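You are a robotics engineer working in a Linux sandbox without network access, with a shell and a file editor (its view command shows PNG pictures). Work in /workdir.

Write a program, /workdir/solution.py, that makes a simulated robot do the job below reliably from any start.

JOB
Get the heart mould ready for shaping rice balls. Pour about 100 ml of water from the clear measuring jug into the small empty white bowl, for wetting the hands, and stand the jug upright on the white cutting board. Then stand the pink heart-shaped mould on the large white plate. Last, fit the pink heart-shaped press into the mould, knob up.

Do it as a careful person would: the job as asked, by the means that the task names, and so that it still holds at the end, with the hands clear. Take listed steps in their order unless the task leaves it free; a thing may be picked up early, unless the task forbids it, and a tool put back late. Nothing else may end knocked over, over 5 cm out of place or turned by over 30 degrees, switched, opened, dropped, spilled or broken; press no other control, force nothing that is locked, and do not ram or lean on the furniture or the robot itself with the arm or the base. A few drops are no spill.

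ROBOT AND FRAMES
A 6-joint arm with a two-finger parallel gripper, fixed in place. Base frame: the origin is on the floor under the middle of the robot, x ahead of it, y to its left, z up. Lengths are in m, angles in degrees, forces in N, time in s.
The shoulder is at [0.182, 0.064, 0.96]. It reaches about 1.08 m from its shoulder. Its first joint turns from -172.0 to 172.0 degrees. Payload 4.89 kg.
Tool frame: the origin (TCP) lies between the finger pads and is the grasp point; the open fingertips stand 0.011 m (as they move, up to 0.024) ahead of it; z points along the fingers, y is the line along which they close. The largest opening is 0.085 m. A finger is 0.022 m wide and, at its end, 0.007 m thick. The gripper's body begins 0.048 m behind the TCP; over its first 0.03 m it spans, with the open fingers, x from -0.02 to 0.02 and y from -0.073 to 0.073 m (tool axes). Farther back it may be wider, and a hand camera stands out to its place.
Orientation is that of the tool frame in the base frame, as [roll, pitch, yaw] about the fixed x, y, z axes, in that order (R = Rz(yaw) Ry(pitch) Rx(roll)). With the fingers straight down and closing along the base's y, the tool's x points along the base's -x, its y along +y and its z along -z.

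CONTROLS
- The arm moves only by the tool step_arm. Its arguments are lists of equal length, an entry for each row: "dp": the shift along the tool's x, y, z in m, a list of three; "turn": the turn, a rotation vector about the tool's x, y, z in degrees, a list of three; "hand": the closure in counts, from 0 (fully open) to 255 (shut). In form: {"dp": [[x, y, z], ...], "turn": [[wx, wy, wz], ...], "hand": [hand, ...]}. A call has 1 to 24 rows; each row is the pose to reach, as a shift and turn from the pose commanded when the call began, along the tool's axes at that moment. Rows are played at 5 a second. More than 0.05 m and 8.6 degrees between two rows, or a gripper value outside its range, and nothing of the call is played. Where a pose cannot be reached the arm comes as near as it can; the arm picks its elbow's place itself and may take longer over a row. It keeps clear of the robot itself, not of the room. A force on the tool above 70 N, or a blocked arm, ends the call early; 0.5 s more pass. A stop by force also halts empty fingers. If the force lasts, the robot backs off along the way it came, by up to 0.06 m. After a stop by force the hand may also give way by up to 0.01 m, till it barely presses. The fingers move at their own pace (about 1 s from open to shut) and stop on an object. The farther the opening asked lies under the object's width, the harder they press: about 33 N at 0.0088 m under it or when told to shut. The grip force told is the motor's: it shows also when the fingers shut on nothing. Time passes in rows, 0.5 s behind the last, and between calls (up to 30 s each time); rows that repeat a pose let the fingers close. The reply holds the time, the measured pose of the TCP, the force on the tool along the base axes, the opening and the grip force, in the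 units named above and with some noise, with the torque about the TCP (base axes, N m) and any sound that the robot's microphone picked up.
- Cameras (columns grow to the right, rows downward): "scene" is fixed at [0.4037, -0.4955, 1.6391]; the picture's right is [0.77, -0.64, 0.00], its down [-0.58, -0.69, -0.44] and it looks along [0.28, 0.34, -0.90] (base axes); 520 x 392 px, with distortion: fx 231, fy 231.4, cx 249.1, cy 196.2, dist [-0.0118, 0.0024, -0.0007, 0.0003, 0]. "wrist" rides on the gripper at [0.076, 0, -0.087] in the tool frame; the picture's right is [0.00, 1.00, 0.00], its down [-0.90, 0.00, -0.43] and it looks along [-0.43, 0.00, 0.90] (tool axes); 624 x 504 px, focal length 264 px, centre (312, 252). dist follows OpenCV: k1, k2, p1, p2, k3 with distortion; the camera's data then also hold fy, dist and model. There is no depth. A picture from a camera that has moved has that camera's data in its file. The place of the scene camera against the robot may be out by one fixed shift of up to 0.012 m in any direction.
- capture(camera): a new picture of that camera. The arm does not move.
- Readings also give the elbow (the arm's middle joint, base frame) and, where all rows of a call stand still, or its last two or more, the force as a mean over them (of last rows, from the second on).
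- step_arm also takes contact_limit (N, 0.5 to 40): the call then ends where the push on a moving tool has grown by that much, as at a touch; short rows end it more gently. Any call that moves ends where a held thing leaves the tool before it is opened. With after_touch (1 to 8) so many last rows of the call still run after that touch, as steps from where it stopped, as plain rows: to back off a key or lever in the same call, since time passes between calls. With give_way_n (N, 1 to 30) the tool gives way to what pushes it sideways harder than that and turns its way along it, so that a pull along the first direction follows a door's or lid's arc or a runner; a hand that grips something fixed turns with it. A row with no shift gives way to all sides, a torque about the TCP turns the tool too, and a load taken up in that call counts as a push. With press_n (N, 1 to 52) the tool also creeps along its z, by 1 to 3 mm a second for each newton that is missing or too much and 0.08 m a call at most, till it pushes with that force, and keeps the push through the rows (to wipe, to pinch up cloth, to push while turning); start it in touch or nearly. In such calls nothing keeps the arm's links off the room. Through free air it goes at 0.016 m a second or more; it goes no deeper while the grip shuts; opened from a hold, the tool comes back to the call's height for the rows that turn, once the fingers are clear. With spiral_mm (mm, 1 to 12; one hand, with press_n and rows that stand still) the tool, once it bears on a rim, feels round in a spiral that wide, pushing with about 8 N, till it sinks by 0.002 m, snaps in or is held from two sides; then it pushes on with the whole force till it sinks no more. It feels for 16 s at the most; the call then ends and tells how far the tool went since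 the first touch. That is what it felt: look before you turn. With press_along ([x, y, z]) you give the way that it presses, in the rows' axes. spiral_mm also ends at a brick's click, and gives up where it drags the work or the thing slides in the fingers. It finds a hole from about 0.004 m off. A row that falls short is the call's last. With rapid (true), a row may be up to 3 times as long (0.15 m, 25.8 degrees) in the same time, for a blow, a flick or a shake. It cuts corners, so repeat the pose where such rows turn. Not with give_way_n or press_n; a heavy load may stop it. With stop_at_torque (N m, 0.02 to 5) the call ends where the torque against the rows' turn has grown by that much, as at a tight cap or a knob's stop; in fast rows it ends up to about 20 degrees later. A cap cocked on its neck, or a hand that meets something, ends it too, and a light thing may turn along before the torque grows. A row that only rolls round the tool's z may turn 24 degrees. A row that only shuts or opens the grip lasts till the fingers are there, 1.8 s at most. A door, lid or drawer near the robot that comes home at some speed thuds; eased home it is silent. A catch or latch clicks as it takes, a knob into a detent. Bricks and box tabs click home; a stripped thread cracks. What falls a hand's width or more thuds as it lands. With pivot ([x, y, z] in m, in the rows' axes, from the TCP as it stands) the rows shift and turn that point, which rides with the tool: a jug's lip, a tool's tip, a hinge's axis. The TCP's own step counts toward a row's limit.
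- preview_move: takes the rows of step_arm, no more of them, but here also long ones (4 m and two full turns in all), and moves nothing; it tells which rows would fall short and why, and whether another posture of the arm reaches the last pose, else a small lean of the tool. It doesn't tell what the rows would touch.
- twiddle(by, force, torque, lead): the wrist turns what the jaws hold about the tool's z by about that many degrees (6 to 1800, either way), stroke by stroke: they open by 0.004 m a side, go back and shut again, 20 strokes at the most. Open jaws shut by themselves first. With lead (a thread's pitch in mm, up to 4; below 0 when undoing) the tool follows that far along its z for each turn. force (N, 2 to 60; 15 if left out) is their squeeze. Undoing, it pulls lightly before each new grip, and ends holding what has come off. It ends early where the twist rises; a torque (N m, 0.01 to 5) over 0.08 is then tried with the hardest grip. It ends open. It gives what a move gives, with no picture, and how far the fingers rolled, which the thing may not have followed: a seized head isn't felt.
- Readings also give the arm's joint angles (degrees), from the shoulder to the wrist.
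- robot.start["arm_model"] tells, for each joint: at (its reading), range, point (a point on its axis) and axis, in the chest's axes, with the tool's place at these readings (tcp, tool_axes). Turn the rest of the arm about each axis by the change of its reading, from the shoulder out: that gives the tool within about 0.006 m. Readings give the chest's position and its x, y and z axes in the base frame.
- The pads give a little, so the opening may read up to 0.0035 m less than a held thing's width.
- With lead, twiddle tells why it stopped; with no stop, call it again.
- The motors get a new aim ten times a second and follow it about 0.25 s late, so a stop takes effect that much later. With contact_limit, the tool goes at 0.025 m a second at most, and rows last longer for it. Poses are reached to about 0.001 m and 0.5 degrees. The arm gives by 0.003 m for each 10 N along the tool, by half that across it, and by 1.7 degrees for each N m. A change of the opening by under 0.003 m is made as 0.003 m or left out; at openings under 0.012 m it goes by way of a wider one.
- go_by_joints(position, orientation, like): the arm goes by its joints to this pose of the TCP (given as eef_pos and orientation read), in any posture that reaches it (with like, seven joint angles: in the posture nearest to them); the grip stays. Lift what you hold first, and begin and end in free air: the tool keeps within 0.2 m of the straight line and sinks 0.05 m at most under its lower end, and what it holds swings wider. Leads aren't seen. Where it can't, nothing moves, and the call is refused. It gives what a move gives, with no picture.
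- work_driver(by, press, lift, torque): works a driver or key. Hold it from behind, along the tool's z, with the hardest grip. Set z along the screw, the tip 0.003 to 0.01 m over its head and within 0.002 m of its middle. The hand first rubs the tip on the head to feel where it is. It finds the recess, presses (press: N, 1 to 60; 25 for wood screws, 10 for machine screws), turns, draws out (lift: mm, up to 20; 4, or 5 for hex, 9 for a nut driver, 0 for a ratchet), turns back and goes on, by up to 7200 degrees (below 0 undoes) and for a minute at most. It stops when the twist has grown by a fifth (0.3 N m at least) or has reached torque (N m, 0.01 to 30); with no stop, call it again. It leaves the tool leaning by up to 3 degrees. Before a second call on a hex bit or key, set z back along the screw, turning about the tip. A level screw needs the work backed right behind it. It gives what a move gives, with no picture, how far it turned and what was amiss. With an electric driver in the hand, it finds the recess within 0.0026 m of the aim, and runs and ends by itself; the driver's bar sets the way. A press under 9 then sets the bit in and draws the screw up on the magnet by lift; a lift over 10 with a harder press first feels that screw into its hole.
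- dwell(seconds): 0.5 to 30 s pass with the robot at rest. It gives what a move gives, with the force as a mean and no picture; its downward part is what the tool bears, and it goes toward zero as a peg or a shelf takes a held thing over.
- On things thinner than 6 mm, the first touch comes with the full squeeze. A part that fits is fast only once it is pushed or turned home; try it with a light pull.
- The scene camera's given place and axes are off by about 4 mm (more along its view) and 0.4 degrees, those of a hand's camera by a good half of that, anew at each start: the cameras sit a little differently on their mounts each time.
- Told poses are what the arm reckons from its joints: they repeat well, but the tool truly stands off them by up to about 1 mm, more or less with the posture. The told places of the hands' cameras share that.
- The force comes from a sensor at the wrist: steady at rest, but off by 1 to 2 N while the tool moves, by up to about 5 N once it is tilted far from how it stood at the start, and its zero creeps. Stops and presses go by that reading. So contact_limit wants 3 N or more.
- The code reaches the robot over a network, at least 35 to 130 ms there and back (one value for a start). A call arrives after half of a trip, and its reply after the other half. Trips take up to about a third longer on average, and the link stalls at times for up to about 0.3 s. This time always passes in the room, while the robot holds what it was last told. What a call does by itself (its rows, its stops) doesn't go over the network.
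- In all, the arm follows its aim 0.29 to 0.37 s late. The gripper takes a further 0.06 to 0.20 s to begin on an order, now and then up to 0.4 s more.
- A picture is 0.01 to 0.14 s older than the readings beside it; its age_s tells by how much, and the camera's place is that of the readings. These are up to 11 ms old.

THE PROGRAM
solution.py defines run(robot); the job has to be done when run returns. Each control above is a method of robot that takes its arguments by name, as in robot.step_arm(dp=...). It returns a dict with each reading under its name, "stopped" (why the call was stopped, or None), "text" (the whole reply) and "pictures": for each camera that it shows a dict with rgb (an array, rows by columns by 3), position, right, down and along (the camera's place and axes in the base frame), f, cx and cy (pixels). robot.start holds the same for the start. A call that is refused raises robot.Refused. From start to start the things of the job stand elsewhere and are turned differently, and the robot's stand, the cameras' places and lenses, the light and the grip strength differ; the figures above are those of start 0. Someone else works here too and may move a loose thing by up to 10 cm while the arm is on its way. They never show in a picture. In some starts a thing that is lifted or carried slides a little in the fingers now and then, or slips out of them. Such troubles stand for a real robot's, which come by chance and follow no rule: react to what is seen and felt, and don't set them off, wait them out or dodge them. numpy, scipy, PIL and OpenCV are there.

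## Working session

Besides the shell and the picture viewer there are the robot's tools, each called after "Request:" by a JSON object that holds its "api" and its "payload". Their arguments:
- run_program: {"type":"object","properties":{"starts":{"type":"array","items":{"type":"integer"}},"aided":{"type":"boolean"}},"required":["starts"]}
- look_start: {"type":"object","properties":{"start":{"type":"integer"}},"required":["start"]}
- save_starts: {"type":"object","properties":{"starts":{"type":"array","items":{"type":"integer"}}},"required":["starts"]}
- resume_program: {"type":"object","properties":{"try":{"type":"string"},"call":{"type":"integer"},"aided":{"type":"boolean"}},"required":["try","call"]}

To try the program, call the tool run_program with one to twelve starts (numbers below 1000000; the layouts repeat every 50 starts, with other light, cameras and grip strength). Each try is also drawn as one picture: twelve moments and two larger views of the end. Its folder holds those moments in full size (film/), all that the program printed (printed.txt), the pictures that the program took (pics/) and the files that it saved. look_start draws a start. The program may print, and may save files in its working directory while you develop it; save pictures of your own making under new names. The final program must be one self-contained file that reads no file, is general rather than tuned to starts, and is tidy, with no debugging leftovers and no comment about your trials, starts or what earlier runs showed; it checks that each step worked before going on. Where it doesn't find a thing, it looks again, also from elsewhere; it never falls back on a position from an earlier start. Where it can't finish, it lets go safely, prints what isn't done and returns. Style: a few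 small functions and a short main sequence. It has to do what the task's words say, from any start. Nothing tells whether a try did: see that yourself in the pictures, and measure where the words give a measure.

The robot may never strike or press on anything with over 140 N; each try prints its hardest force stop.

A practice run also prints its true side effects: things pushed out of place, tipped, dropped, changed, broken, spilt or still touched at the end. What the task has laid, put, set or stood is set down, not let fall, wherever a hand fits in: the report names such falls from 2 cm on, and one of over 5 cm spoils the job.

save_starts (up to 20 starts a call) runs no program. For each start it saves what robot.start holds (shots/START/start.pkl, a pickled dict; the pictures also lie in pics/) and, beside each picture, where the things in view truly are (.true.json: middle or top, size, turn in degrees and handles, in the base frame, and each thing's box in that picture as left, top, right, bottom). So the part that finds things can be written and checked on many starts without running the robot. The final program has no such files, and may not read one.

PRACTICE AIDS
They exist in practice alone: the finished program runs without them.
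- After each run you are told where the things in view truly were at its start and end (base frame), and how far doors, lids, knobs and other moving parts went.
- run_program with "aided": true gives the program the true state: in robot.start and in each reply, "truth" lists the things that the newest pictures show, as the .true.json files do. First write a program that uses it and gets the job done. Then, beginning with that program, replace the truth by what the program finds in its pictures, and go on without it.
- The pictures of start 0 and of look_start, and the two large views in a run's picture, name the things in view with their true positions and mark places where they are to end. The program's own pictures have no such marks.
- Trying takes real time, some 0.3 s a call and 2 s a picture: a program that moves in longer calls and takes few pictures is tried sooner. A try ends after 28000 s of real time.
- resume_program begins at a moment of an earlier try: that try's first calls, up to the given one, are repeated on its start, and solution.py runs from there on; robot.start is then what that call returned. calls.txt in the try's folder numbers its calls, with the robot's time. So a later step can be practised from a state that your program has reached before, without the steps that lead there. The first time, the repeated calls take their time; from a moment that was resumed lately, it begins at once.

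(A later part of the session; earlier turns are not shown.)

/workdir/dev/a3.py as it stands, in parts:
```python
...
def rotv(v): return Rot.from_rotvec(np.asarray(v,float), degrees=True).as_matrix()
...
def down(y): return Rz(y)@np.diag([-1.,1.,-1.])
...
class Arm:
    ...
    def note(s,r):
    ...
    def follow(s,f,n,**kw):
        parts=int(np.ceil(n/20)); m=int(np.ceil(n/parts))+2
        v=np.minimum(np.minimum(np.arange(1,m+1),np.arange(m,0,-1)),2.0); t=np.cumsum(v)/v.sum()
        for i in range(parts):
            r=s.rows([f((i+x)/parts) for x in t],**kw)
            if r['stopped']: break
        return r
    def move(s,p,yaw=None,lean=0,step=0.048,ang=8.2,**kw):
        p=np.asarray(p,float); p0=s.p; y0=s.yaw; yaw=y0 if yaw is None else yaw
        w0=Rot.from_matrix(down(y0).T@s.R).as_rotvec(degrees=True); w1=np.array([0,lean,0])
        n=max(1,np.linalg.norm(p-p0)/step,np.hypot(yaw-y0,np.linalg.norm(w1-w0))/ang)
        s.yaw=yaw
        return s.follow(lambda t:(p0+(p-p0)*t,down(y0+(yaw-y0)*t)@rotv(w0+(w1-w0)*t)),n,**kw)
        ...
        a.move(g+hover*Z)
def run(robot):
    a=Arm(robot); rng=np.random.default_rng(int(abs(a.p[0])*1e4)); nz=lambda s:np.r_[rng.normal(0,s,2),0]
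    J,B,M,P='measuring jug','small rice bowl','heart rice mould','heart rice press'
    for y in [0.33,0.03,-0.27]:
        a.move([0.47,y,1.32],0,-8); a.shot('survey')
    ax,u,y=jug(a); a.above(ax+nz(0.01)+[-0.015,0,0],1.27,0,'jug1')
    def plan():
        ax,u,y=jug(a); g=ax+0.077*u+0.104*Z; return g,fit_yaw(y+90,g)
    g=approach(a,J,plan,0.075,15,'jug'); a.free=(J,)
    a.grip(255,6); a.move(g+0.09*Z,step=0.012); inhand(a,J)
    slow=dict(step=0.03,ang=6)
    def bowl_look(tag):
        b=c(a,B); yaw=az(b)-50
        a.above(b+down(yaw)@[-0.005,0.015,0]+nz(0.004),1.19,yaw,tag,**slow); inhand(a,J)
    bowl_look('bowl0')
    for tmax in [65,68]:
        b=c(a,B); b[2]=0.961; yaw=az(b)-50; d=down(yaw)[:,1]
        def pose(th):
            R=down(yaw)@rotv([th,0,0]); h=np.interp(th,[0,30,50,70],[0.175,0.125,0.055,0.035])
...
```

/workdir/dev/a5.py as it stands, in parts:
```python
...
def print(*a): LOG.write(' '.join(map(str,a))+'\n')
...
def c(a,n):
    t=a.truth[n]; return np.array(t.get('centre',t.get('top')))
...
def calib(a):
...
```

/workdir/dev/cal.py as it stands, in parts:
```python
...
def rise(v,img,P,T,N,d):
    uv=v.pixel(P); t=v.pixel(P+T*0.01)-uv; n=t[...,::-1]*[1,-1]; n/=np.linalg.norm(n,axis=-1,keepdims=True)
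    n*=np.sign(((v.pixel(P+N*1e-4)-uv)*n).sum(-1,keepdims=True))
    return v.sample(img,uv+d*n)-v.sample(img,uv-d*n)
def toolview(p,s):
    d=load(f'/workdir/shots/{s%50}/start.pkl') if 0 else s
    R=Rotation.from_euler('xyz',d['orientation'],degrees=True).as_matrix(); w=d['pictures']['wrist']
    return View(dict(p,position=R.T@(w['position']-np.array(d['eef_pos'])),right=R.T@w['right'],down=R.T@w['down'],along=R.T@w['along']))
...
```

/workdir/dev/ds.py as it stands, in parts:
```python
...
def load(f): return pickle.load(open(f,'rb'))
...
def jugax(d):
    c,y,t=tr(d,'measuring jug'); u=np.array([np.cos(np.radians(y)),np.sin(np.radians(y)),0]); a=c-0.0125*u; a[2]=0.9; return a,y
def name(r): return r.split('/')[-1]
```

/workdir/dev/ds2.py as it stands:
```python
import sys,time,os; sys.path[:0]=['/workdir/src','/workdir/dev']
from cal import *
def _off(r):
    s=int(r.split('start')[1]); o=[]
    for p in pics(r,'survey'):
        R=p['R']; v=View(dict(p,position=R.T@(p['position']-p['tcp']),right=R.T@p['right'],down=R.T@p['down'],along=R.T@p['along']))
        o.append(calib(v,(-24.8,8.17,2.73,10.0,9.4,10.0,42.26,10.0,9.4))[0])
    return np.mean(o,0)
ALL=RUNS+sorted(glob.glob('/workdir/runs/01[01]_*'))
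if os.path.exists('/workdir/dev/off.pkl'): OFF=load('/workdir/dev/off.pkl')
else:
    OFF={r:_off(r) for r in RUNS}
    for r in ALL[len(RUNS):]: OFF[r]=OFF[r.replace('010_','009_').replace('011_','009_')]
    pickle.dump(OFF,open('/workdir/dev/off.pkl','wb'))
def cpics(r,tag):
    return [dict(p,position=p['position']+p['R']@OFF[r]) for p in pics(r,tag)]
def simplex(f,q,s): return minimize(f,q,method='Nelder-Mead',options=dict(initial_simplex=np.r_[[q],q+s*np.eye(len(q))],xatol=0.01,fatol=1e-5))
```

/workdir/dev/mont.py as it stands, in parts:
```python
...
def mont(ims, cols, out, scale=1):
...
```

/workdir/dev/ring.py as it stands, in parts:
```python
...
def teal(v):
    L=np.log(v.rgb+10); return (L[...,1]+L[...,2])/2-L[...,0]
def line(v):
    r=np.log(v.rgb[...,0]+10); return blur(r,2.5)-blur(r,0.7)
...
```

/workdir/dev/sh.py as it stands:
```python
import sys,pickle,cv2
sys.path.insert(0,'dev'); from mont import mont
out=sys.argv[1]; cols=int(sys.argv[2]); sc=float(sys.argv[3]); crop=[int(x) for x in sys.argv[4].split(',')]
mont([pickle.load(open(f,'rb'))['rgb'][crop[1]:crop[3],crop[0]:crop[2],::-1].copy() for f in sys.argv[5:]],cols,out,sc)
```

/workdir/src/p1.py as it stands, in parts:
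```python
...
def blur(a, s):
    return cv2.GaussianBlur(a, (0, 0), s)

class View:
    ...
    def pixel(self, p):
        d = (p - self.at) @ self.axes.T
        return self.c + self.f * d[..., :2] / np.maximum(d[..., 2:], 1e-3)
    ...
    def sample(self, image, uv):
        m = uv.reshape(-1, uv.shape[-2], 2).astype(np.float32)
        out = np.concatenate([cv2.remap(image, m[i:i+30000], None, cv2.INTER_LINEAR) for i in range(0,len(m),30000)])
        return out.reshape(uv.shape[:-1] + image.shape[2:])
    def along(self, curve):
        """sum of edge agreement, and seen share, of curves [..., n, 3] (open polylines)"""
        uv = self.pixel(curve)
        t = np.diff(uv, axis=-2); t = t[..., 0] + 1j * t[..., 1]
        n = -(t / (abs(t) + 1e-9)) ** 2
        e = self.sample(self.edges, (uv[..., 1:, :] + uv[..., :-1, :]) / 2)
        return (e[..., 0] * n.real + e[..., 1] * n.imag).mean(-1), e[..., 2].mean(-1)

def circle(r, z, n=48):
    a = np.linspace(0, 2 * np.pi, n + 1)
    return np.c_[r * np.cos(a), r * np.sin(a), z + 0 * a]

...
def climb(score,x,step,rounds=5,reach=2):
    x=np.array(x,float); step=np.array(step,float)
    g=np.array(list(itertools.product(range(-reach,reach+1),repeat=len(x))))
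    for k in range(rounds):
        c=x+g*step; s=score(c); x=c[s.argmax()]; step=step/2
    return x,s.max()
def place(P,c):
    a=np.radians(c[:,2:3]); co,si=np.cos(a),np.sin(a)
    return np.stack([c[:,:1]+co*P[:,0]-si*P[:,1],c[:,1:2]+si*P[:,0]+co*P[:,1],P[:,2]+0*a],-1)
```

View /workdir/view/a.png

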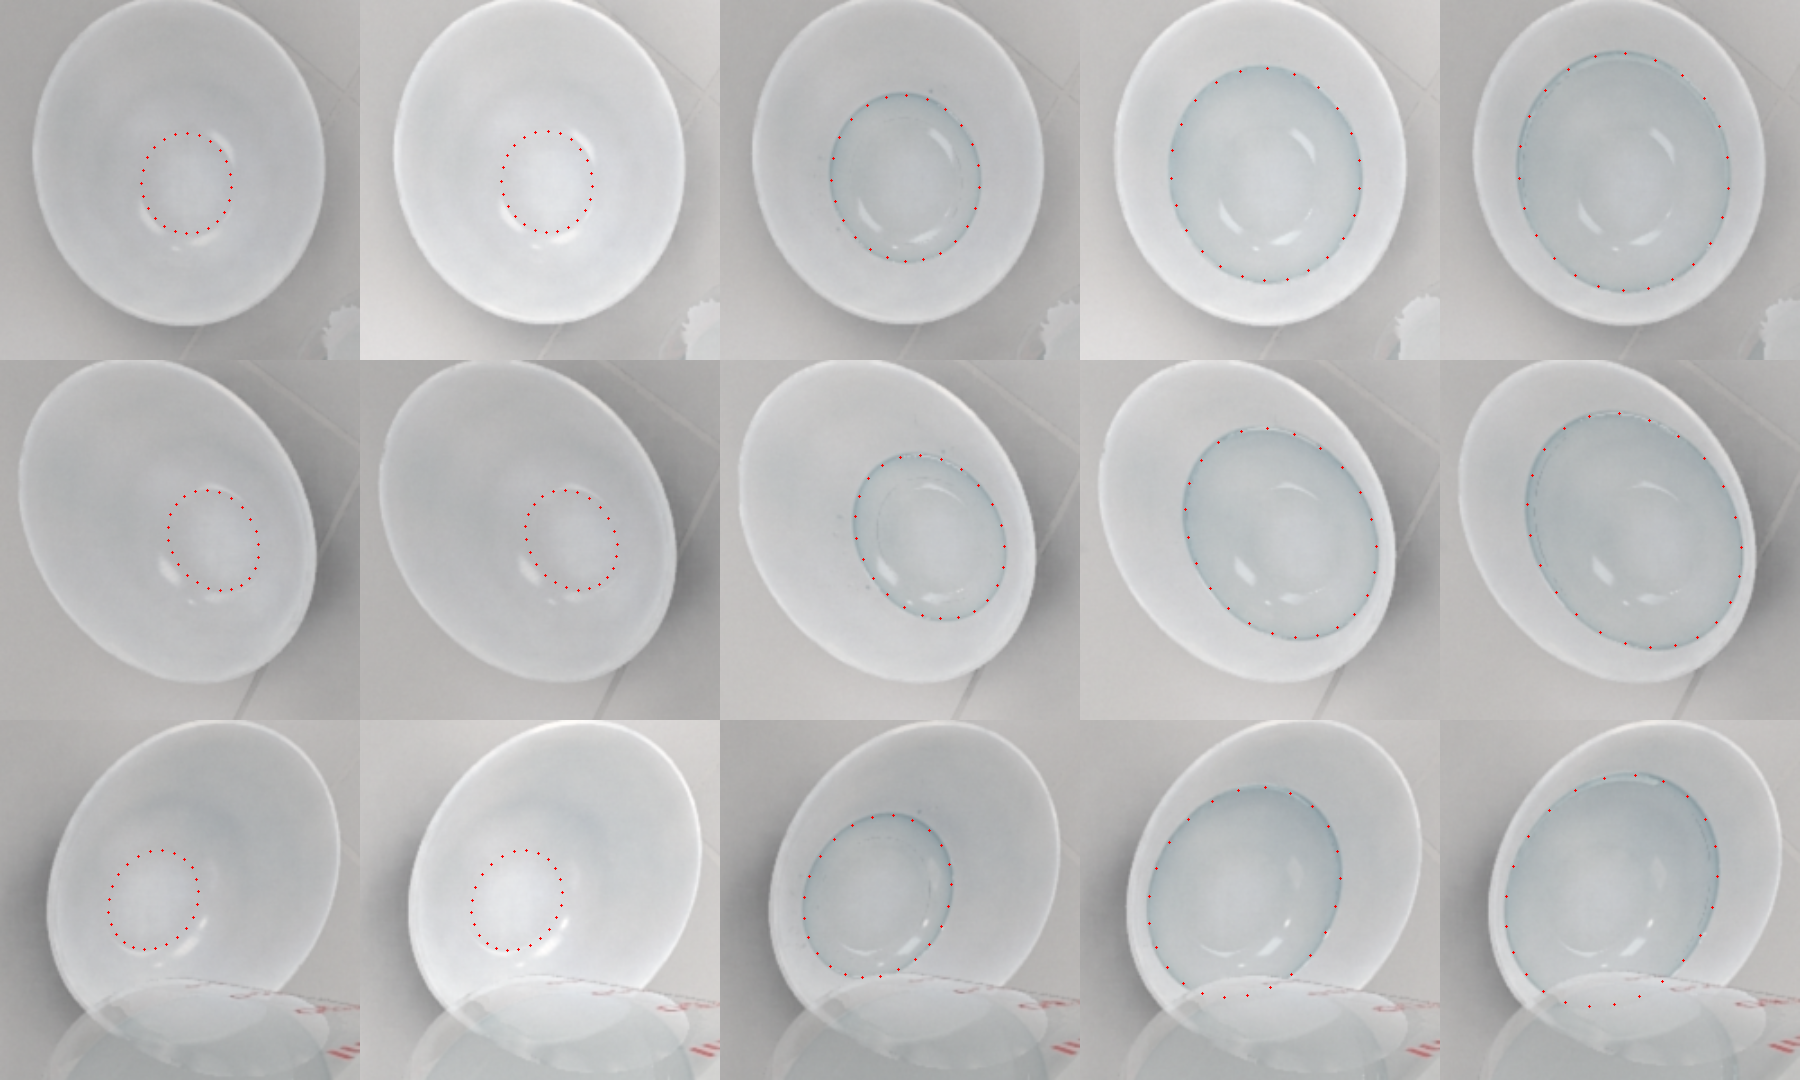

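```bash
cd /workdir; cat > /tmp/t.py <<'E'
import sys; sys.path[:0]=['src','dev']
from ring import *
ims=[]
def jugrim(v,a,y,z):
    rim=circle(0.0578,z+0.1445,72); rim=np.r_[rim[48:],rim[1:25]]
    return climb(lambda c:v.along(place(rim,np.c_[c,y+0*c[:,0]]))[0],a[:2],[0.002,0.002])[0]
for r in('runs/011_start4','runs/011_start8'):
    r='/workdir/'+r
    for t,z in(('jug1',0.9),('jugend',0.911)):
        P=cpics(r,t); V=[View(p) for p in P]; a,y=jugax(P[0]); C=[jugrim(v,a,y,z) for v in V]; print((np.array(C)-a[:2]).ravel()*1e3); c=np.mean(C,0)
        I=[blur(teal(v),1)-blur(teal(v),3) for v in V]; I2=[line(v) for v in V]
        for II,g in((I,40),(I2,15)):
          def sc(q): return np.mean([np.tanh(v.sample(im,v.pixel(np.c_[q[:,2:],q[:,1]][:,None]+q[:,0,None,None]*U))*g).mean(-1) for v,im in zip(V,II)],0)
          x,s=climb(sc,[0.05,z+0.05,*c],[0.0005,0.002,0,0],1,8); x,s=climb(sc,x,[0.0005,0.001,0.0005,0.0005],5)
          print(name(r),t,(x-[0,z,*c])*1e3,round(s,2))
        for v in V:
            uv=v.pixel(np.r_[x[2:],x[1]]+x[0]*U); o=(v.pixel(np.r_[c,0.98])-110).astype(int).clip(0)
            im=cv2.resize(v.rgb[o[1]:o[1]+200,o[0]:o[0]+220,::-1].astype(np.uint8),None,fx=2.2,fy=2.2,interpolation=cv2.INTER_CUBIC)
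            for w in (uv[::3]+0.5-o)*2.2: cv2.circle(im,tuple(w.astype(int)),1,(0,0,255),-1)
            ims.append(im)
mont(ims[:6],3,'view/a.png')
E
python3 /tmp/t.py; python3 dev/sh.py view/b.png 2 1.5 0,0,624,400 $(ls runs/006_start0/d_*.pkl | tail -6); ls runs/006_start0 runs/004_start0
```

```text
[2.375 1.5   1.875 1.25  3.    1.75 ]
011_start4 jug1 [48.0938 36.1875  0.0625 -0.6875] 0.48
011_start4 jug1 [48.9375 34.625   0.375  -0.4688] 0.44
[ 2.375 -0.875  0.625 -3.375  2.375 -0.5  ]
011_start4 jugend [44.4375 30.125  -1.2187  1.9375] 0.28
011_start4 jugend [44.7812 30.125  -1.0937  1.9375] 0.29
[2.5   1.5   2.    0.625 2.625 1.625]
011_start8 jug1 [47.3438 30.125   0.375  -0.1875] 0.5
011_start8 jug1 [47.75   30.125   0.5312 -0.1563] 0.49
[3.5   0.75  3.25  0.125 4.25  1.875]
011_start8 jugend [46.7812 54.4375 -0.9062  1.4062] 0.07
011_start8 jugend [49.3438 30.5625 -0.8438 -1.875 ] 0.07
runs/004_start0:
calls.txt
d_00_jug.pkl
d_01_jug.pkl
d_02_jugside.pkl
d_03_jugside.pkl
d_04_bowl.pkl
d_05_bowlside.pkl
d_06_mould.pkl
d_07_mouldside.pkl
d_08_press.pkl
d_09_pressside.pkl
d_10_plate.pkl
film
film.png
pics
printed.txt
solution.py

runs/006_start0:
calls.txt
d_00_at.pkl
d_01_shut.pkl
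d_02_lift.pkl
d_03_lift.pkl
d_04_over.pkl
d_05_tilt.pkl
d_06_tilt.pkl
d_07_tilt.pkl
d_08_tilt.pkl
d_09_tilt.pkl
d_10_tilt.pkl
d_11_end.pkl
d_12_down.pkl
d_13_jugside.pkl
d_14_bowl.pkl
d_15_bowl.pkl
film
film.png
pics
printed.txt
solution.py
```

View /workdir/view/a.png

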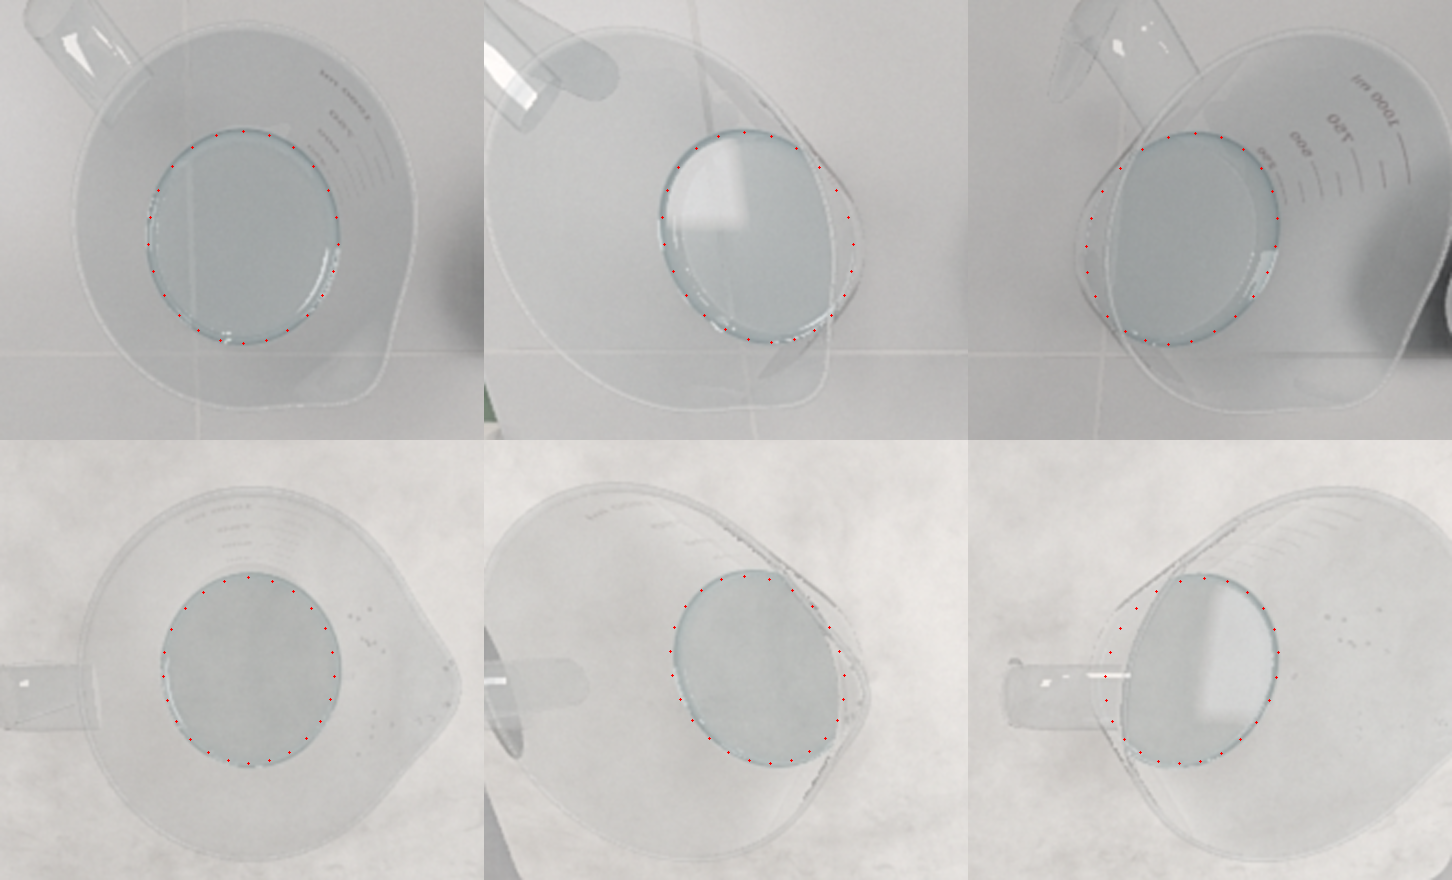

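```bash
cd /workdir; cat > /tmp/t.py <<'E'
import sys; sys.path[:0]=['src','dev']
from ring import *
def jugrim(v,a,y,z):
    rim=circle(0.0578,z+0.1445,72); rim=np.r_[rim[48:],rim[1:25]]
    return climb(lambda c:v.along(place(rim,np.c_[c,y+0*c[:,0]]))[0],a[:2],[0.002,0.002])[0]
def lev(V,c,z):
    I=[blur(-np.log(v.rgb[...,0]+10),0.7) for v in V]
    def sc(q): return np.mean([np.tanh(rise(v,im,np.c_[q[:,2:],q[:,1]][:,None]+q[:,0,None,None]*U,TT,-U,0.8)*15).mean(-1) for v,im in zip(V,I)],0)
    x,s=climb(sc,[0.049,z+0.035,*c],[0.0004,0.002,0,0],1,0)
    g=np.array([[r,z+h,*c] for r in np.arange(0.044,0.054,0.0005) for h in np.arange(0.01,0.07,0.001)]); x=g[sc(g).argmax()]
    x,s=climb(sc,x,[0.0005,0.001,0.0005,0.0005],5); return (x-[0,z,*c])*1e3,s
for r in('runs/011_start4','runs/011_start8'):
    r='/workdir/'+r
    for t,z in(('jug1',0.9),('jugend',0.911)):
        P=cpics(r,t); V=[View(p) for p in P]; a,y=jugax(P[0]); C=[jugrim(v,a,y,z) for v in V]; print(name(r),t,lev(V,np.mean(C,0),z))
    for t in(65,67,69,71,73):
        P=cpics(r,'bowl%d'%t); V=[View(p) for p in P]; c=tr(P[0],'small rice bowl')[0]; C=[rim(v,c) for v in V];I=[blur(-np.log(v.rgb[...,0]+10),0.7) for v in V]
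        def sc(q,k=range(3)): return np.mean([np.tanh(rise(V[i],I[i],np.r_[C[i],0]+q[:,1,None,None]*Z+q[:,0,None,None]*U,TT,-U,0.8)*15).mean(-1) for i in k],0)
        x,s=climb(sc,[0.035,0.925],[0.0005,0.001],4,30); print('  bowl',t,(x-[0,0.9])*1e3,round(s,2))
for r in RUNS:
    P=cpics(r,'jug1')+cpics(r,'jug2')[:1]+cpics(r,'survey')[-1:]; V=[View(p) for p in P]; a,y=jugax(P[0]); C=[jugrim(v,a,y,0.9) for v in V]; print(name(r),lev(V,C[0],0.9))
E
python3 /tmp/t.py
```

```text
011_start4 jug1 (array([49.9688, 35.625 ,  0.4375, -0.6875]), np.float32(0.54630166))
011_start4 jugend (array([48.5938, 21.0625, -0.375 ,  1.9375]), np.float32(0.5987168))
  bowl 65 [37.1875 17.375 ] 0.82
  bowl 67 [42.8125 23.125 ] 0.82
  bowl 69 [45.25  28.125] 0.8
  bowl 71 [47.375 32.125] 0.8
  bowl 73 [48.75 35.  ] 0.79
011_start8 jug1 (array([49.2188, 28.375 ,  0.6875, -0.2813]), np.float32(0.6284675))
011_start8 jugend (array([50.375 ,  9.8125, -1.625 ,  1.9375]), np.float32(0.8850207))
  bowl 65 [23.625 13.5  ] 0.19
  bowl 67 [23.6875 15.625 ] 0.17
  bowl 69 [34.875 15.625] 0.89
  bowl 71 [42.  21.5] 0.88
  bowl 73 [44.0625 25.75  ] 0.86
008_start2 (array([50.2188, 31.9375, -0.0625,  0.0312]), np.float32(0.51704))
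008_start3 (array([51.2188, 30.5   ,  1.0938,  1.125 ]), np.float32(0.3940979))
009_start4 (array([50.7188, 31.875 ,  0.625 , -0.375 ]), np.float32(0.56240517))
008_start5 (array([49.5938, 30.25  ,  0.5312, -0.125 ]), np.float32(0.67129207))
009_start6 (array([50.9688, 31.8125,  0.25  , -0.375 ]), np.float32(0.44203496))
008_start7 (array([50.0938, 36.875 , -0.5938, -0.625 ]), np.float32(0.4434757))
009_start8 (array([49.8438, 25.    ,  0.4687, -0.8125]), np.float32(0.5326631))
009_start9 (array([50.3125, 34.3125,  0.1562, -0.8437]), np.float32(0.5446582))
009_start10 (array([49.625 , 29.5   , -0.2187, -0.1563]), np.float32(0.6879895))
009_start11 (array([49.4375, 34.9375,  0.625 , -0.3437]), np.float32(0.5981974))
009_start13 (array([50.5938, 33.5625,  0.625 ,  0.3437]), np.float32(0.44503498))
009_start14 (array([49.9063, 29.    ,  1.0625, -0.4688]), np.float32(0.43353498))
009_start18 (array([48.6562, 39.5625, -0.4062, -0.2812]), np.float32(0.3241445))
009_start24 (array([49.    , 38.4375,  0.25  , -0.8125]), np.float32(0.48744452))
009_start55 (array([49.6562, 34.25  ,  0.0937, -0.3125]), np.float32(0.668958))
009_start57 (array([49.8125, 32.75  , -0.6875,  0.    ]), np.float32(0.48832837))
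```

```bash
cd /workdir; sed -n '20,36p' runs/011_start4/calls.txt | cut -c1-110; grep -n "inhand" runs/011_start4/log.txt | cut -c1-120; grep -c . runs/011_start4/calls.txt; awk '{print $1,$2,$3,$4,$5}' runs/011_start4/calls.txt | grep capture | awk '{printf "%s ", $1} END{print ""}'
python3 - <<'E'
s=open('dev/a3.py').read(); s=s[:s.index('def run(robot):')]
s+='''
def run(robot):
    a=Arm(robot); a.hand=255; a.note(robot.dwell(seconds=0.5)); a.yaw=np.degrees(np.arctan2(-a.R[1,0],-a.R[0,0])); yaw=a.yaw
    b=np.array([0.50,-0.24,0.96])
    def pose(th):
        R=down(yaw)@rotv([th,0,0]); h=np.interp(th,[0,30,50,70],[0.175,0.125,0.075,0.06])
        return b+h*Z-R@[0,0.147,-0.041],R
    a.move(pose(0)[0],yaw,step=0.03)
    a.follow(lambda t:pose(60*t),12); a.follow(lambda t:pose(60+45*t),20)
    a.note(robot.dwell(seconds=15))
'''
open('solution.py','w').write(s)
E
```

```text
20 31.5 s step_arm
21 31.7 s capture
22 33.5 s step_arm
23 33.7 s capture
24 36.5 s step_arm
25 36.6 s capture
26 38.7 s step_arm
27 41.9 s step_arm
28 45.8 s step_arm
29 47.9 s dwell
30 50.0 s dwell
31 52.2 s dwell
32 54.3 s dwell
33 54.5 s capture
34 58.9 s step_arm
35 61.5 s step_arm
36 61.7 s capture
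1:  inhand 28.7 measuring jug [-0.0003  0.0613  0.0325] yaw -90.0 tilt 2 gap 0.0508 33.7
2:  inhand 36.5 measuring jug [-0.0002  0.0613  0.032 ] yaw -90.7 tilt 2 gap 0.0508 33.7
7:  inhand 54.3 measuring jug [0.0003 0.0624 0.0321] yaw -90.7 tilt 60 gap 0.0508 34.2
8:  inhand 66.4 measuring jug [-0.0004  0.0616  0.0321] yaw -90.7 tilt 1 gap 0.0505 33.5
13:  inhand 84.5 measuring jug [-0.0001  0.0618  0.0314] yaw -90.7 tilt 62 gap 0.0508 34.0
14:  inhand 96.8 measuring jug [0.0001 0.0618 0.0318] yaw -89.7 tilt 1 gap 0.0505 34.0
19:  inhand 115.5 measuring jug [0.0001 0.0618 0.0321] yaw -90.7 tilt 64 gap 0.0505 33.6
20:  inhand 127.7 measuring jug [-0.0002  0.0613  0.0328] yaw -90.7 tilt 1 gap 0.0505 33.3
25:  inhand 146.8 measuring jug [0.0004 0.0616 0.0322] yaw -90.7 tilt 66 gap 0.0505 33.5
26:  inhand 158.8 measuring jug [0.     0.0617 0.0329] yaw -90.7 tilt 1 gap 0.0505 33.5
31:  inhand 179.6 measuring jug [0.0008 0.062  0.0322] yaw -90.7 tilt 68 gap 0.0505 33.5
32:  inhand 191.6 measuring jug [0.0004 0.0613 0.0325] yaw -90.7 tilt 1 gap 0.0505 33.2
37:  inhand 212.9 measuring jug [0.0001 0.0622 0.0323] yaw -90.7 tilt 70 gap 0.0505 32.9
38:  inhand 225.1 measuring jug [0.0008 0.0614 0.0327] yaw -90.7 tilt 1 gap 0.0505 33.0
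43:  inhand 246.7 measuring jug [0.0002 0.0621 0.0326] yaw -90.7 tilt 72 gap 0.0505 32.8
44:  inhand 258.8 measuring jug [-0.0001  0.0611  0.0329] yaw -90.7 tilt 1 gap 0.0505 32.7
146
2 4 6 8 10 12 14 16 18 21 23 25 33 36 38 40 48 51 53 55 63 66 68 70 78 81 83 85 94 97 99 101 110 113 115 117 126 129 131 133 135 140 142 144 146 
```

Request:
{"api": "resume_program", "payload": {"try": "011_start4", "call": 25}}

```text
start 4: the program crashed; ended at 37 s after 0 calls; force stops 0; side effects: jug is still touched; picture: runs/012_start4/film.png
truly, at the start (base frame, m): measuring jug middle [0.456, -0.266, 0.972], turned -138.0 degrees; small rice bowl middle [0.483, -0.054, 0.93], turned 125.0 degrees; board top [0.765, 0.08, 0.911], turned -88.0 degrees; heart rice mould middle [0.396, 0.262, 0.918], turned -120.0 degrees; serving plate top [0.725, -0.359, 0.906], turned 80.0 degrees; heart rice press middle [0.575, 0.202, 0.928], turned -11.0 degrees; heart mould top [0.397, 0.262, 0.9], turned -120.0 degrees; white board middle [0.765, 0.08, 0.905], turned -88.0 degrees
truly, at the end (base frame, m): measuring jug middle [0.5, -0.134, 1.061], turned -148.0 degrees; small rice bowl middle [0.483, -0.054, 0.93], turned 125.0 degrees; board top [0.765, 0.08, 0.911], turned -88.0 degrees; heart rice mould middle [0.396, 0.262, 0.918], turned -120.0 degrees; serving plate top [0.725, -0.359, 0.906], turned 80.0 degrees; heart rice press middle [0.575, 0.202, 0.928], turned -11.0 degrees; right unit drawer middle [0.577, -0.2, 0.78], slid to 0.0 (shut 0.0, open 0.475); serving plate middle [0.725, -0.359, 0.91], turned 80.0 degrees; white board middle [0.765, 0.08, 0.905], turned -88.0 degrees
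truly, parts that move: right unit drawer slides from 0 (shut) to 475 (open) mm: 0 at the start, 0 to 0 on the way, 0 at the end; lunch box catch turns from 0 (shut) to 100 (open) degrees: 0 at the start, 0 to 0 on the way, 0 at the end
Traceback (most recent call last):
  File "solution.py", line 74, in run
    a=Arm(robot); a.hand=255; a.note(robot.dwell(seconds=0.5)); a.yaw=np.degrees(np.arctan2(-a.R[1,0],-a.R[0,0])); yaw=a.yaw
  File "solution.py", line 17, in __init__
    s.robot=robot; s.hand=0; s.n=0; s.truth={}; s.yaw=0; s.note(robot.start)
                                                         ~~~~~~^^^^^^^^^^^^^
  File "solution.py", line 28, in note
    if 'eef_pos' in r: HIST.append(dict(t=r['t'],p=s.p,R=s.R,gap=r['finger_gap'],gf=r['grasp_force'],F=r['wrist_force'],stopped=r['stopped'],truth={t['name']:t for t in r['truth'] if t['name'] in JOB})); pickle.dump(HIST,open('hist.pkl','wb'))
                                                                                                                                                                         ~^^^^^^^^^
KeyError: 'truth'
```

Request:
{"api": "resume_program", "payload": {"try": "011_start4", "call": 101}}

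```text
start 4: the program crashed; ended at 192 s after 0 calls; force stops 0; side effects: jug is still touched; picture: runs/013_start4/film.png
truly, at the start (base frame, m): measuring jug middle [0.456, -0.266, 0.972], turned -138.0 degrees; small rice bowl middle [0.483, -0.054, 0.93], turned 125.0 degrees; board top [0.765, 0.08, 0.911], turned -88.0 degrees; heart rice mould middle [0.396, 0.262, 0.918], turned -120.0 degrees; serving plate top [0.725, -0.359, 0.906], turned 80.0 degrees; heart rice press middle [0.575, 0.202, 0.928], turned -11.0 degrees; heart mould top [0.397, 0.262, 0.9], turned -120.0 degrees; white board middle [0.765, 0.08, 0.905], turned -88.0 degrees
truly, at the end (base frame, m): measuring jug middle [0.5, -0.134, 1.06], turned -148.0 degrees; small rice bowl middle [0.483, -0.054, 0.93], turned 125.0 degrees; board top [0.765, 0.08, 0.911], turned -88.0 degrees; heart rice mould middle [0.396, 0.262, 0.918], turned -120.0 degrees; serving plate top [0.725, -0.359, 0.906], turned 80.0 degrees; heart rice press middle [0.575, 0.202, 0.928], turned -11.0 degrees; right unit drawer middle [0.577, -0.2, 0.78], slid to 0.0 (shut 0.0, open 0.475); serving plate middle [0.725, -0.359, 0.91], turned 80.0 degrees; white board middle [0.765, 0.08, 0.905], turned -88.0 degrees
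truly, parts that move: right unit drawer slides from 0 (shut) to 475 (open) mm: 0 at the start, 0 to 0 on the way, 0 at the end; lunch box catch turns from 0 (shut) to 100 (open) degrees: 0 at the start, 0 to 0 on the way, 0 at the end
Traceback (most recent call last):
  File "solution.py", line 74, in run
    a=Arm(robot); a.hand=255; a.note(robot.dwell(seconds=0.5)); a.yaw=np.degrees(np.arctan2(-a.R[1,0],-a.R[0,0])); yaw=a.yaw
  File "solution.py", line 17, in __init__
    s.robot=robot; s.hand=0; s.n=0; s.truth={}; s.yaw=0; s.note(robot.start)
                                                         ~~~~~~^^^^^^^^^^^^^
  File "solution.py", line 28, in note
    if 'eef_pos' in r: HIST.append(dict(t=r['t'],p=s.p,R=s.R,gap=r['finger_gap'],gf=r['grasp_force'],F=r['wrist_force'],stopped=r['stopped'],truth={t['name']:t for t in r['truth'] if t['name'] in JOB})); pickle.dump(HIST,open('hist.pkl','wb'))
                                                                                                                                                                         ~^^^^^^^^^
KeyError: 'truth'
```

Request:
{"api": "resume_program", "payload": {"try": "011_start4", "call": 25, "aided": true}}

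```text
start 4: the program ran to its end; ended at 63 s after 5 calls; force stops 0; side effects: jug tipped; spilled 209 ml or g; jug is still touched; something was spilt; picture: runs/014_start4/film.png
truly, at the start (base frame, m): measuring jug middle [0.456, -0.266, 0.972], turned -138.0 degrees; small rice bowl middle [0.483, -0.054, 0.93], turned 125.0 degrees; board top [0.765, 0.08, 0.911], turned -88.0 degrees; heart rice mould middle [0.396, 0.262, 0.918], turned -120.0 degrees; serving plate top [0.725, -0.359, 0.906], turned 80.0 degrees; heart rice press middle [0.575, 0.202, 0.928], turned -11.0 degrees; heart mould top [0.397, 0.262, 0.9], turned -120.0 degrees; white board middle [0.765, 0.08, 0.905], turned -88.0 degrees
truly, at the end (base frame, m): measuring jug middle [0.429, -0.285, 1.093], turned -150.0 degrees; small rice bowl middle [0.483, -0.054, 0.93], turned 125.0 degrees; serving plate top [0.725, -0.359, 0.906], turned 80.0 degrees; serving plate middle [0.725, -0.359, 0.91], turned 80.0 degrees; right unit drawer middle [0.577, -0.2, 0.78], slid to 0.0 (shut 0.0, open 0.475)
truly, parts that move: right unit drawer slides from 0 (shut) to 475 (open) mm: 0 at the start, 0 to 0 on the way, 0 at the end
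```

Request:
{"api": "resume_program", "payload": {"try": "011_start4", "call": 101, "aided": true}}

```text
start 4: the program ran to its end; ended at 218 s after 5 calls; force stops 0; side effects: jug tipped; spilled 122 ml or g; jug is still touched; something was spilt; picture: runs/015_start4/film.png
truly, at the start (base frame, m): measuring jug middle [0.456, -0.266, 0.972], turned -138.0 degrees; small rice bowl middle [0.483, -0.054, 0.93], turned 125.0 degrees; board top [0.765, 0.08, 0.911], turned -88.0 degrees; heart rice mould middle [0.396, 0.262, 0.918], turned -120.0 degrees; serving plate top [0.725, -0.359, 0.906], turned 80.0 degrees; heart rice press middle [0.575, 0.202, 0.928], turned -11.0 degrees; heart mould top [0.397, 0.262, 0.9], turned -120.0 degrees; white board middle [0.765, 0.08, 0.905], turned -88.0 degrees
truly, at the end (base frame, m): measuring jug middle [0.427, -0.285, 1.093], turned -148.0 degrees; small rice bowl middle [0.483, -0.054, 0.93], turned 125.0 degrees; serving plate top [0.725, -0.359, 0.906], turned 80.0 degrees; serving plate middle [0.725, -0.359, 0.91], turned 80.0 degrees; right unit drawer middle [0.577, -0.2, 0.78], slid to 0.0 (shut 0.0, open 0.475)
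truly, parts that move: right unit drawer slides from 0 (shut) to 475 (open) mm: 0 at the start, 0 to 0 on the way, 0 at the end
```

```bash
cd /workdir; cat > /tmp/t.py <<'E'
import sys; sys.path[:0]=['src','dev']
from ring import *
h=np.arange(0.006,0.056,0.0001); rr=np.interp(h,[0.006,0.0214,0.035,0.06],[0.0226,0.0409,0.0477,0.057]); vol=np.cumsum(np.pi*rr**2*100)
def water(v,c):
    s=np.tanh(v.sample(line(v),v.pixel(np.r_[c,0.9]+h[:,None,None]*Z+rr[:,None,None]*U))*15).mean(-1); return vol[s.argmax()],s.max()
D=[]
for r in RUNS+['/workdir/runs/011_start4','/workdir/runs/011_start8']:
    if r.endswith('55'): continue
    o=[]
    fs=sorted(glob.glob(r+'/d_*_bowl*.pkl')); tags=list(dict.fromkeys(f.split('_')[-1][:-4] for f in fs)); T=[load(f) for f in sorted(glob.glob(r+'/d_*_tilt*.pkl'))]
    for k,t in enumerate(tags):
        p=cpics(r,t)[0]; v=View(p); w,s=water(v,rim(v,tr(p,'small rice bowl')[0]))
        th=0
        if k:
            c,y,J=tr(T[k-1],'measuring jug'); d=np.array(J['handles'][0])-c; th=J['tilt']
        o.append((t[4:],th,round(float(w),1),round(float(s),2)))
    print(name(r),o); D.append((name(r),o))
pickle.dump(D,open('/tmp/pours.pkl','wb'))
E
python3 /tmp/t.py
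```

```text
Traceback (most recent call last):
  File "/tmp/t.py", line 15, in <module>
    c,y,J=tr(T[k-1],'measuring jug'); d=np.array(J['handles'][0])-c; th=J['tilt']
             ~^^^^^
IndexError: list index out of range
```

```bash
cd /workdir; sed -i 's/        if k:$/        if k and len(T)>=k:/' /tmp/t.py; python3 /tmp/t.py; ls runs/008_start2 | head -20 | tr '\n' ' '
```

```text
008_start2 [('0', 0, 0.3, 0.14), ('65', 0, 51.5, 0.65), ('68', 0, 85.0, 0.52)]
008_start3 [('0', 0, 0.8, 0.13), ('65', 0, 23.3, 0.59), ('68', 0, 59.6, 0.63)]
009_start4 [('0', 0, 0.5, 0.13), ('65', 63, 18.0, 0.6), ('68', 67, 63.5, 0.63)]
008_start5 [('0', 0, 0.5, 0.17), ('65', 0, 53.1, 0.61), ('68', 0, 85.6, 0.52)]
009_start6 [('0', 0, 0.2, 0.11), ('65', 65, 33.4, 0.47), ('68', 68, 68.0, 0.53)]
008_start7 [('0', 0, 0.3, 0.13), ('65', 0, 70.3, 0.6), ('68', 0, 141.1, 0.49)]
009_start8 [('0', 0, 51.0, 0.03), ('65', 64, 0.5, 0.04), ('68', 66, 0.7, 0.13)]
009_start9 [('0', 0, 0.3, 0.1), ('65', 64, 37.3, 0.54), ('68', 68, 91.2, 0.49)]
009_start10 [('0', 0, 0.2, 0.13), ('65', 67, 28.1, 0.61), ('68', 70, 62.4, 0.66)]
009_start11 [('0', 0, 0.3, 0.13), ('65', 65, 21.6, 0.64), ('68', 69, 69.7, 0.65)]
009_start13 [('0', 0, 0.2, 0.13), ('65', 64, 19.2, 0.52), ('68', 66, 58.0, 0.57)]
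009_start14 [('0', 0, 0.2, 0.09), ('65', 67, 35.6, 0.55), ('68', 70, 69.1, 0.54)]
009_start18 [('0', 0, 0.3, 0.14), ('65', 67, 38.7, 0.57), ('68', 70, 69.1, 0.57)]
009_start24 [('0', 0, 0.2, 0.1), ('65', 64, 23.3, 0.59), ('68', 67, 61.8, 0.61)]
009_start57 [('0', 0, 0.2, 0.1), ('65', 64, 9.3, 0.5), ('68', 67, 52.6, 0.59)]
011_start4 [('0', 0, 0.7, 0.13), ('61', 60, 0.5, 0.14), ('63', 62, 0.5, 0.14), ('65', 64, 31.3, 0.59), ('67', 66, 58.5, 0.63), ('69', 68, 85.0, 0.55), ('71', 70, 115.1, 0.55), ('73', 72, 135.3, 0.57)]
011_start8 [('0', 0, 0.8, 0.14), ('61', 60, 0.8, 0.15), ('63', 62, 54.2, 0.02), ('65', 64, 0.8, 0.15), ('67', 66, 0.7, 0.12), ('69', 68, 24.0, 0.68), ('71', 70, 50.5, 0.72), ('73', 72, 73.1, 0.68)]
calls.txt d_00_survey.pkl d_01_survey.pkl d_02_survey.pkl d_03_jug1.pkl d_04_jug2.pkl d_05_jug3.pkl d_06_bowl0.pkl d_07_over.pkl d_08_bowl65.pkl d_09_bowl68.pkl d_10_board.pkl d_11_jugset.pkl d_12_mould1.pkl d_13_mould2.pkl d_14_mould2.pkl d_15_mould3.pkl d_16_mouldheld.pkl d_17_plate.pkl d_18_mouldset.pkl 
```

```bash
cd /workdir; python3 - <<'E'
import sys; sys.path[:0]=['src','dev']
from ds2 import *
ims=[]
for r in ['009_start10','009_start9','009_start13','009_start14','009_start6','009_start18']:
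  fs=[f for f in sorted(glob.glob('/workdir/runs/'+r+'/d_*.pkl')) if re.search('jug3|bowl0|tilt|bowl68|board',f)]
  for f in fs:
    p=load(f); L=np.log(p['rgb'].astype(np.float32)+10); k=(L[...,0]-(L[...,1]+L[...,2])/2); k=(k-cv2.medianBlur(np.clip(k*200+128,0,255).astype(np.uint8),15)/200.+0.64)[140:260,400:]
    im=np.r_[p['rgb'][140:260,400:,::-1],cv2.cvtColor(np.clip(k*900,0,255).astype(np.uint8),cv2.COLOR_GRAY2BGR)]; ims.append(im)
mont(ims,6,'view/a.png',1.3)
E
```

```text
(no output)
```

View /workdir/view/a.png

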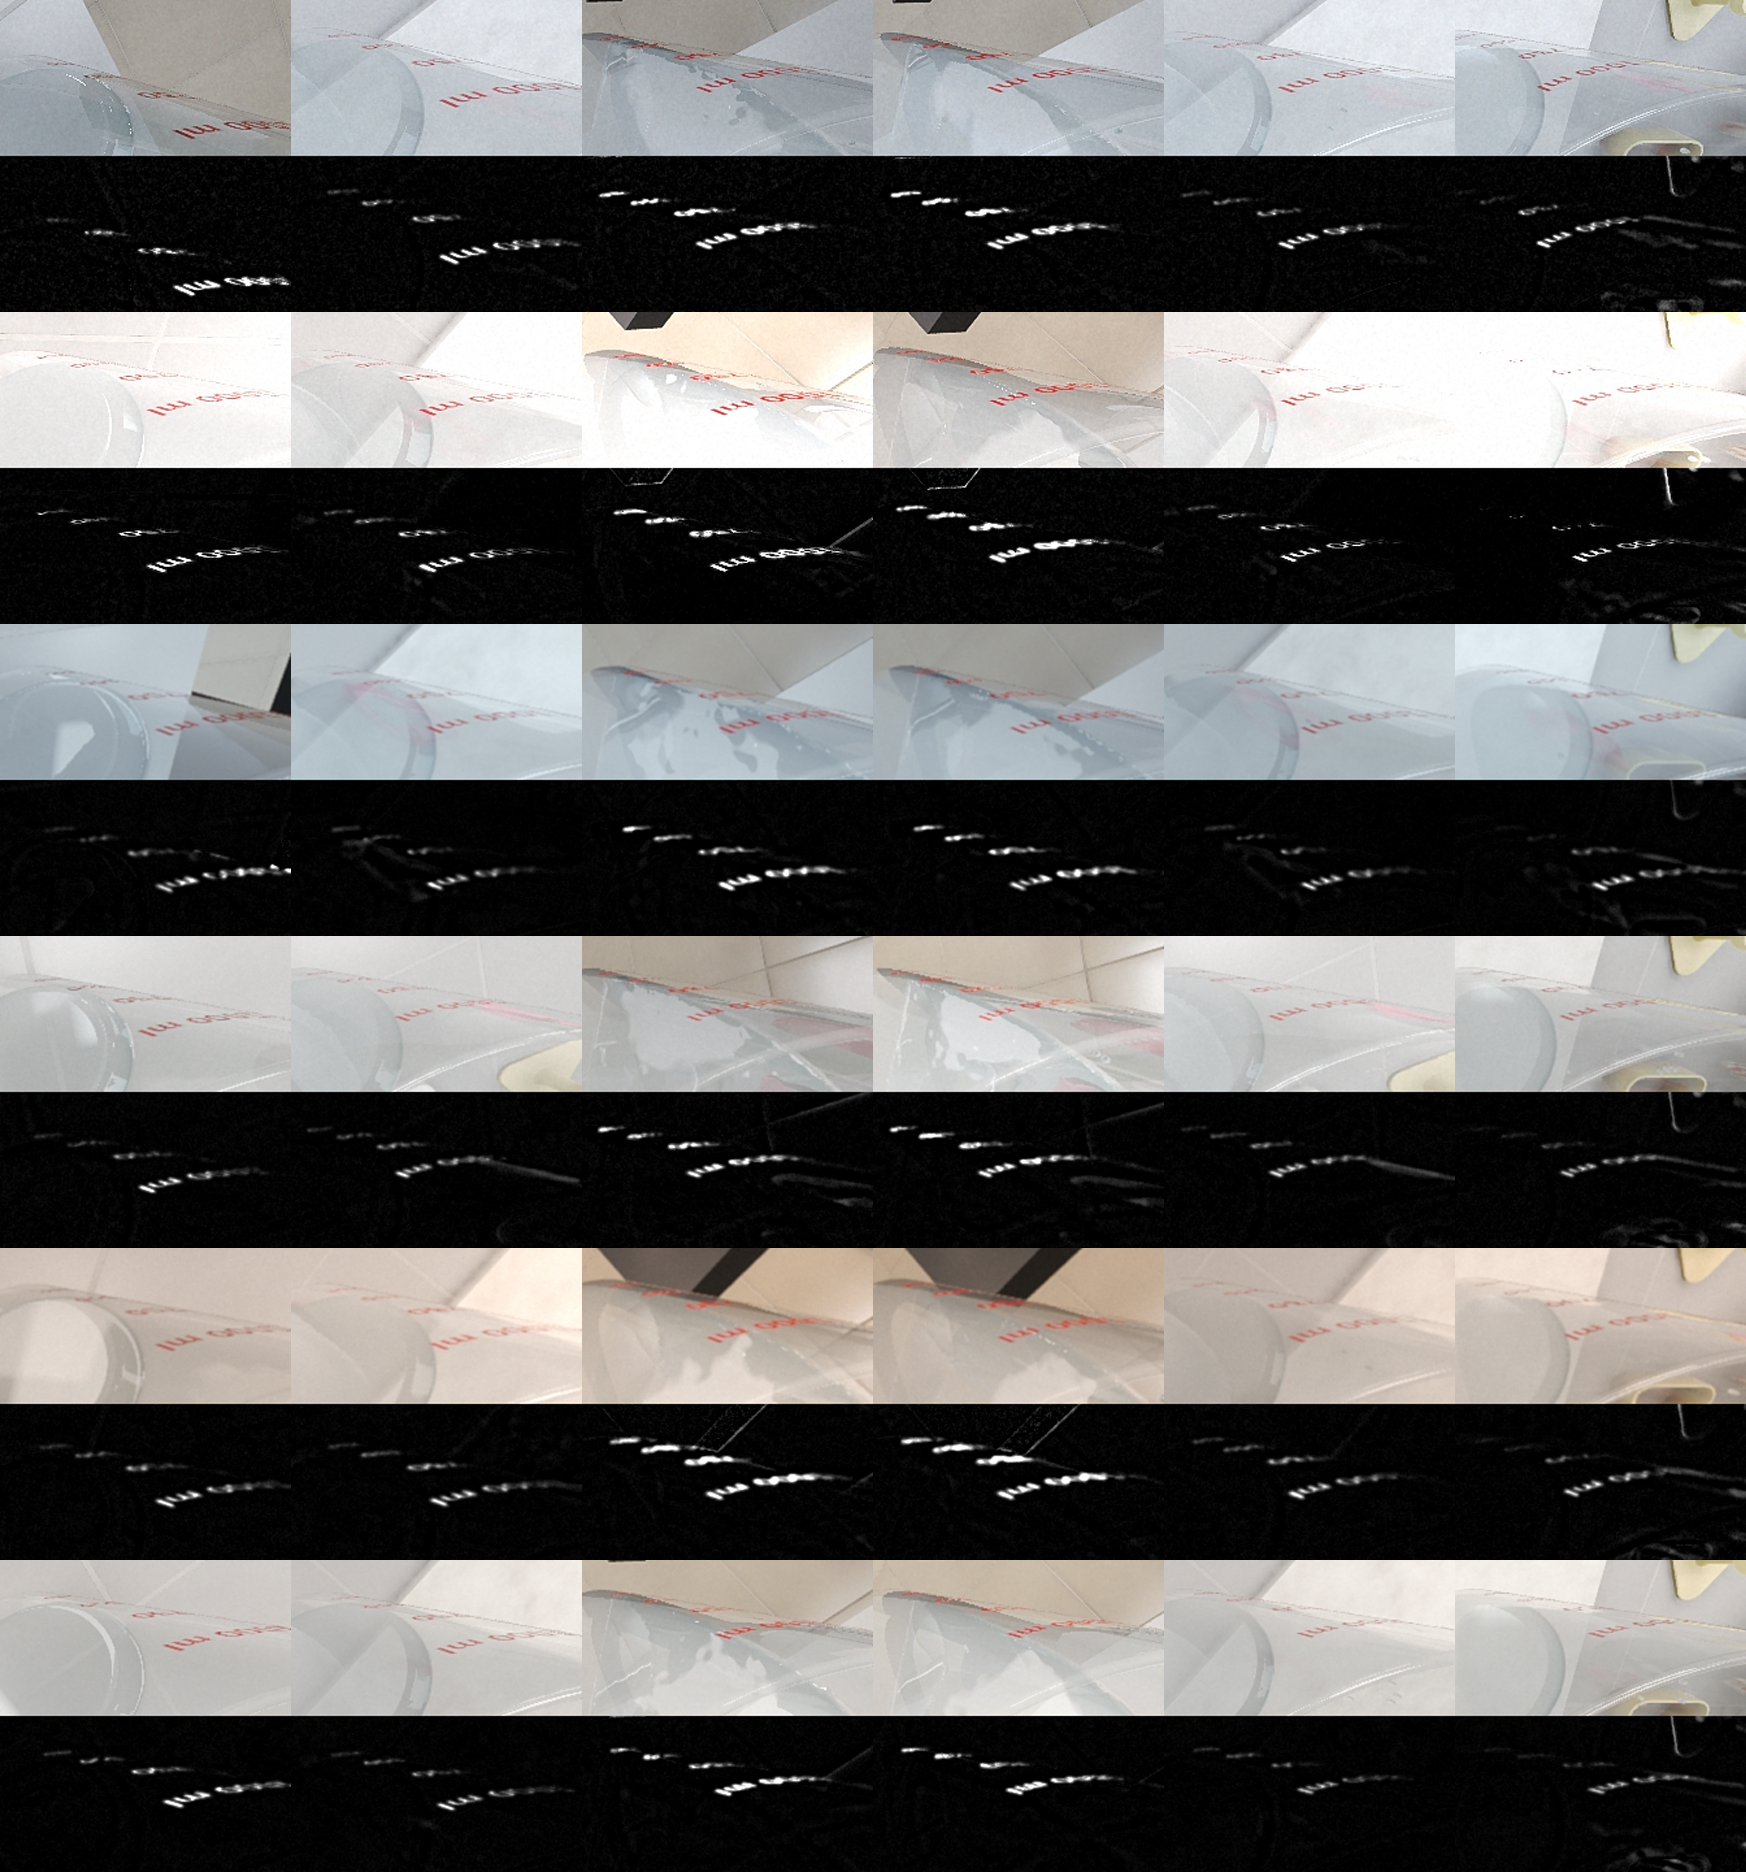

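```bash
cd /workdir; python3 - <<'E'
import sys; sys.path[:0]=['src','dev']
from ds2 import *
ims=[]
d=load('shots/0/start.pkl'); o0=calib(toolview(d['pictures']['wrist'],d),(-24.8,8.17,2.73,10.0,9.4,10.0,42.26,10.0,9.4))[0]
L=[load(f) for f in glob.glob('runs/00[46]_start0/d_*jugside.pkl')]
L=[dict(p,position=p['position']+p['R']@o0,all={t['name']:t for t in p['truth']}) for p in L]
L+=cpics('/workdir/runs/011_start4','jug1')[2:]+cpics('/workdir/runs/011_start4','jugshut')+cpics('/workdir/runs/011_start8','jugshut')
for p in L:
    v=View(p); a,y=jugax(p); z0=tr(p,'measuring jug')[2]['foot_top_z'][0]
    ph,z=np.meshgrid(np.radians(np.arange(-140,-40,0.2)),np.arange(0.15,0,-0.0002)); r=0.0485+0.065*z
    g=np.stack([r*np.cos(ph),r*np.sin(ph),z],-1)@rz(y).T+[a[0],a[1],z0]
    im=v.sample(v.rgb,v.pixel(g))[...,::-1]; im=np.clip((im-im.mean())*2.5+170,0,255).astype(np.uint8).copy()
    for i in range(0,500,50):
        for j in range(0,750,50): cv2.circle(im,(i,j),1,(255,0,0),-1)
    ims.append(im)
mont(ims,3,'view/a.png',1)
E
```

```text
Traceback (most recent call last):
  File "<stdin>", line 6, in <module>
KeyError: 'R'
```

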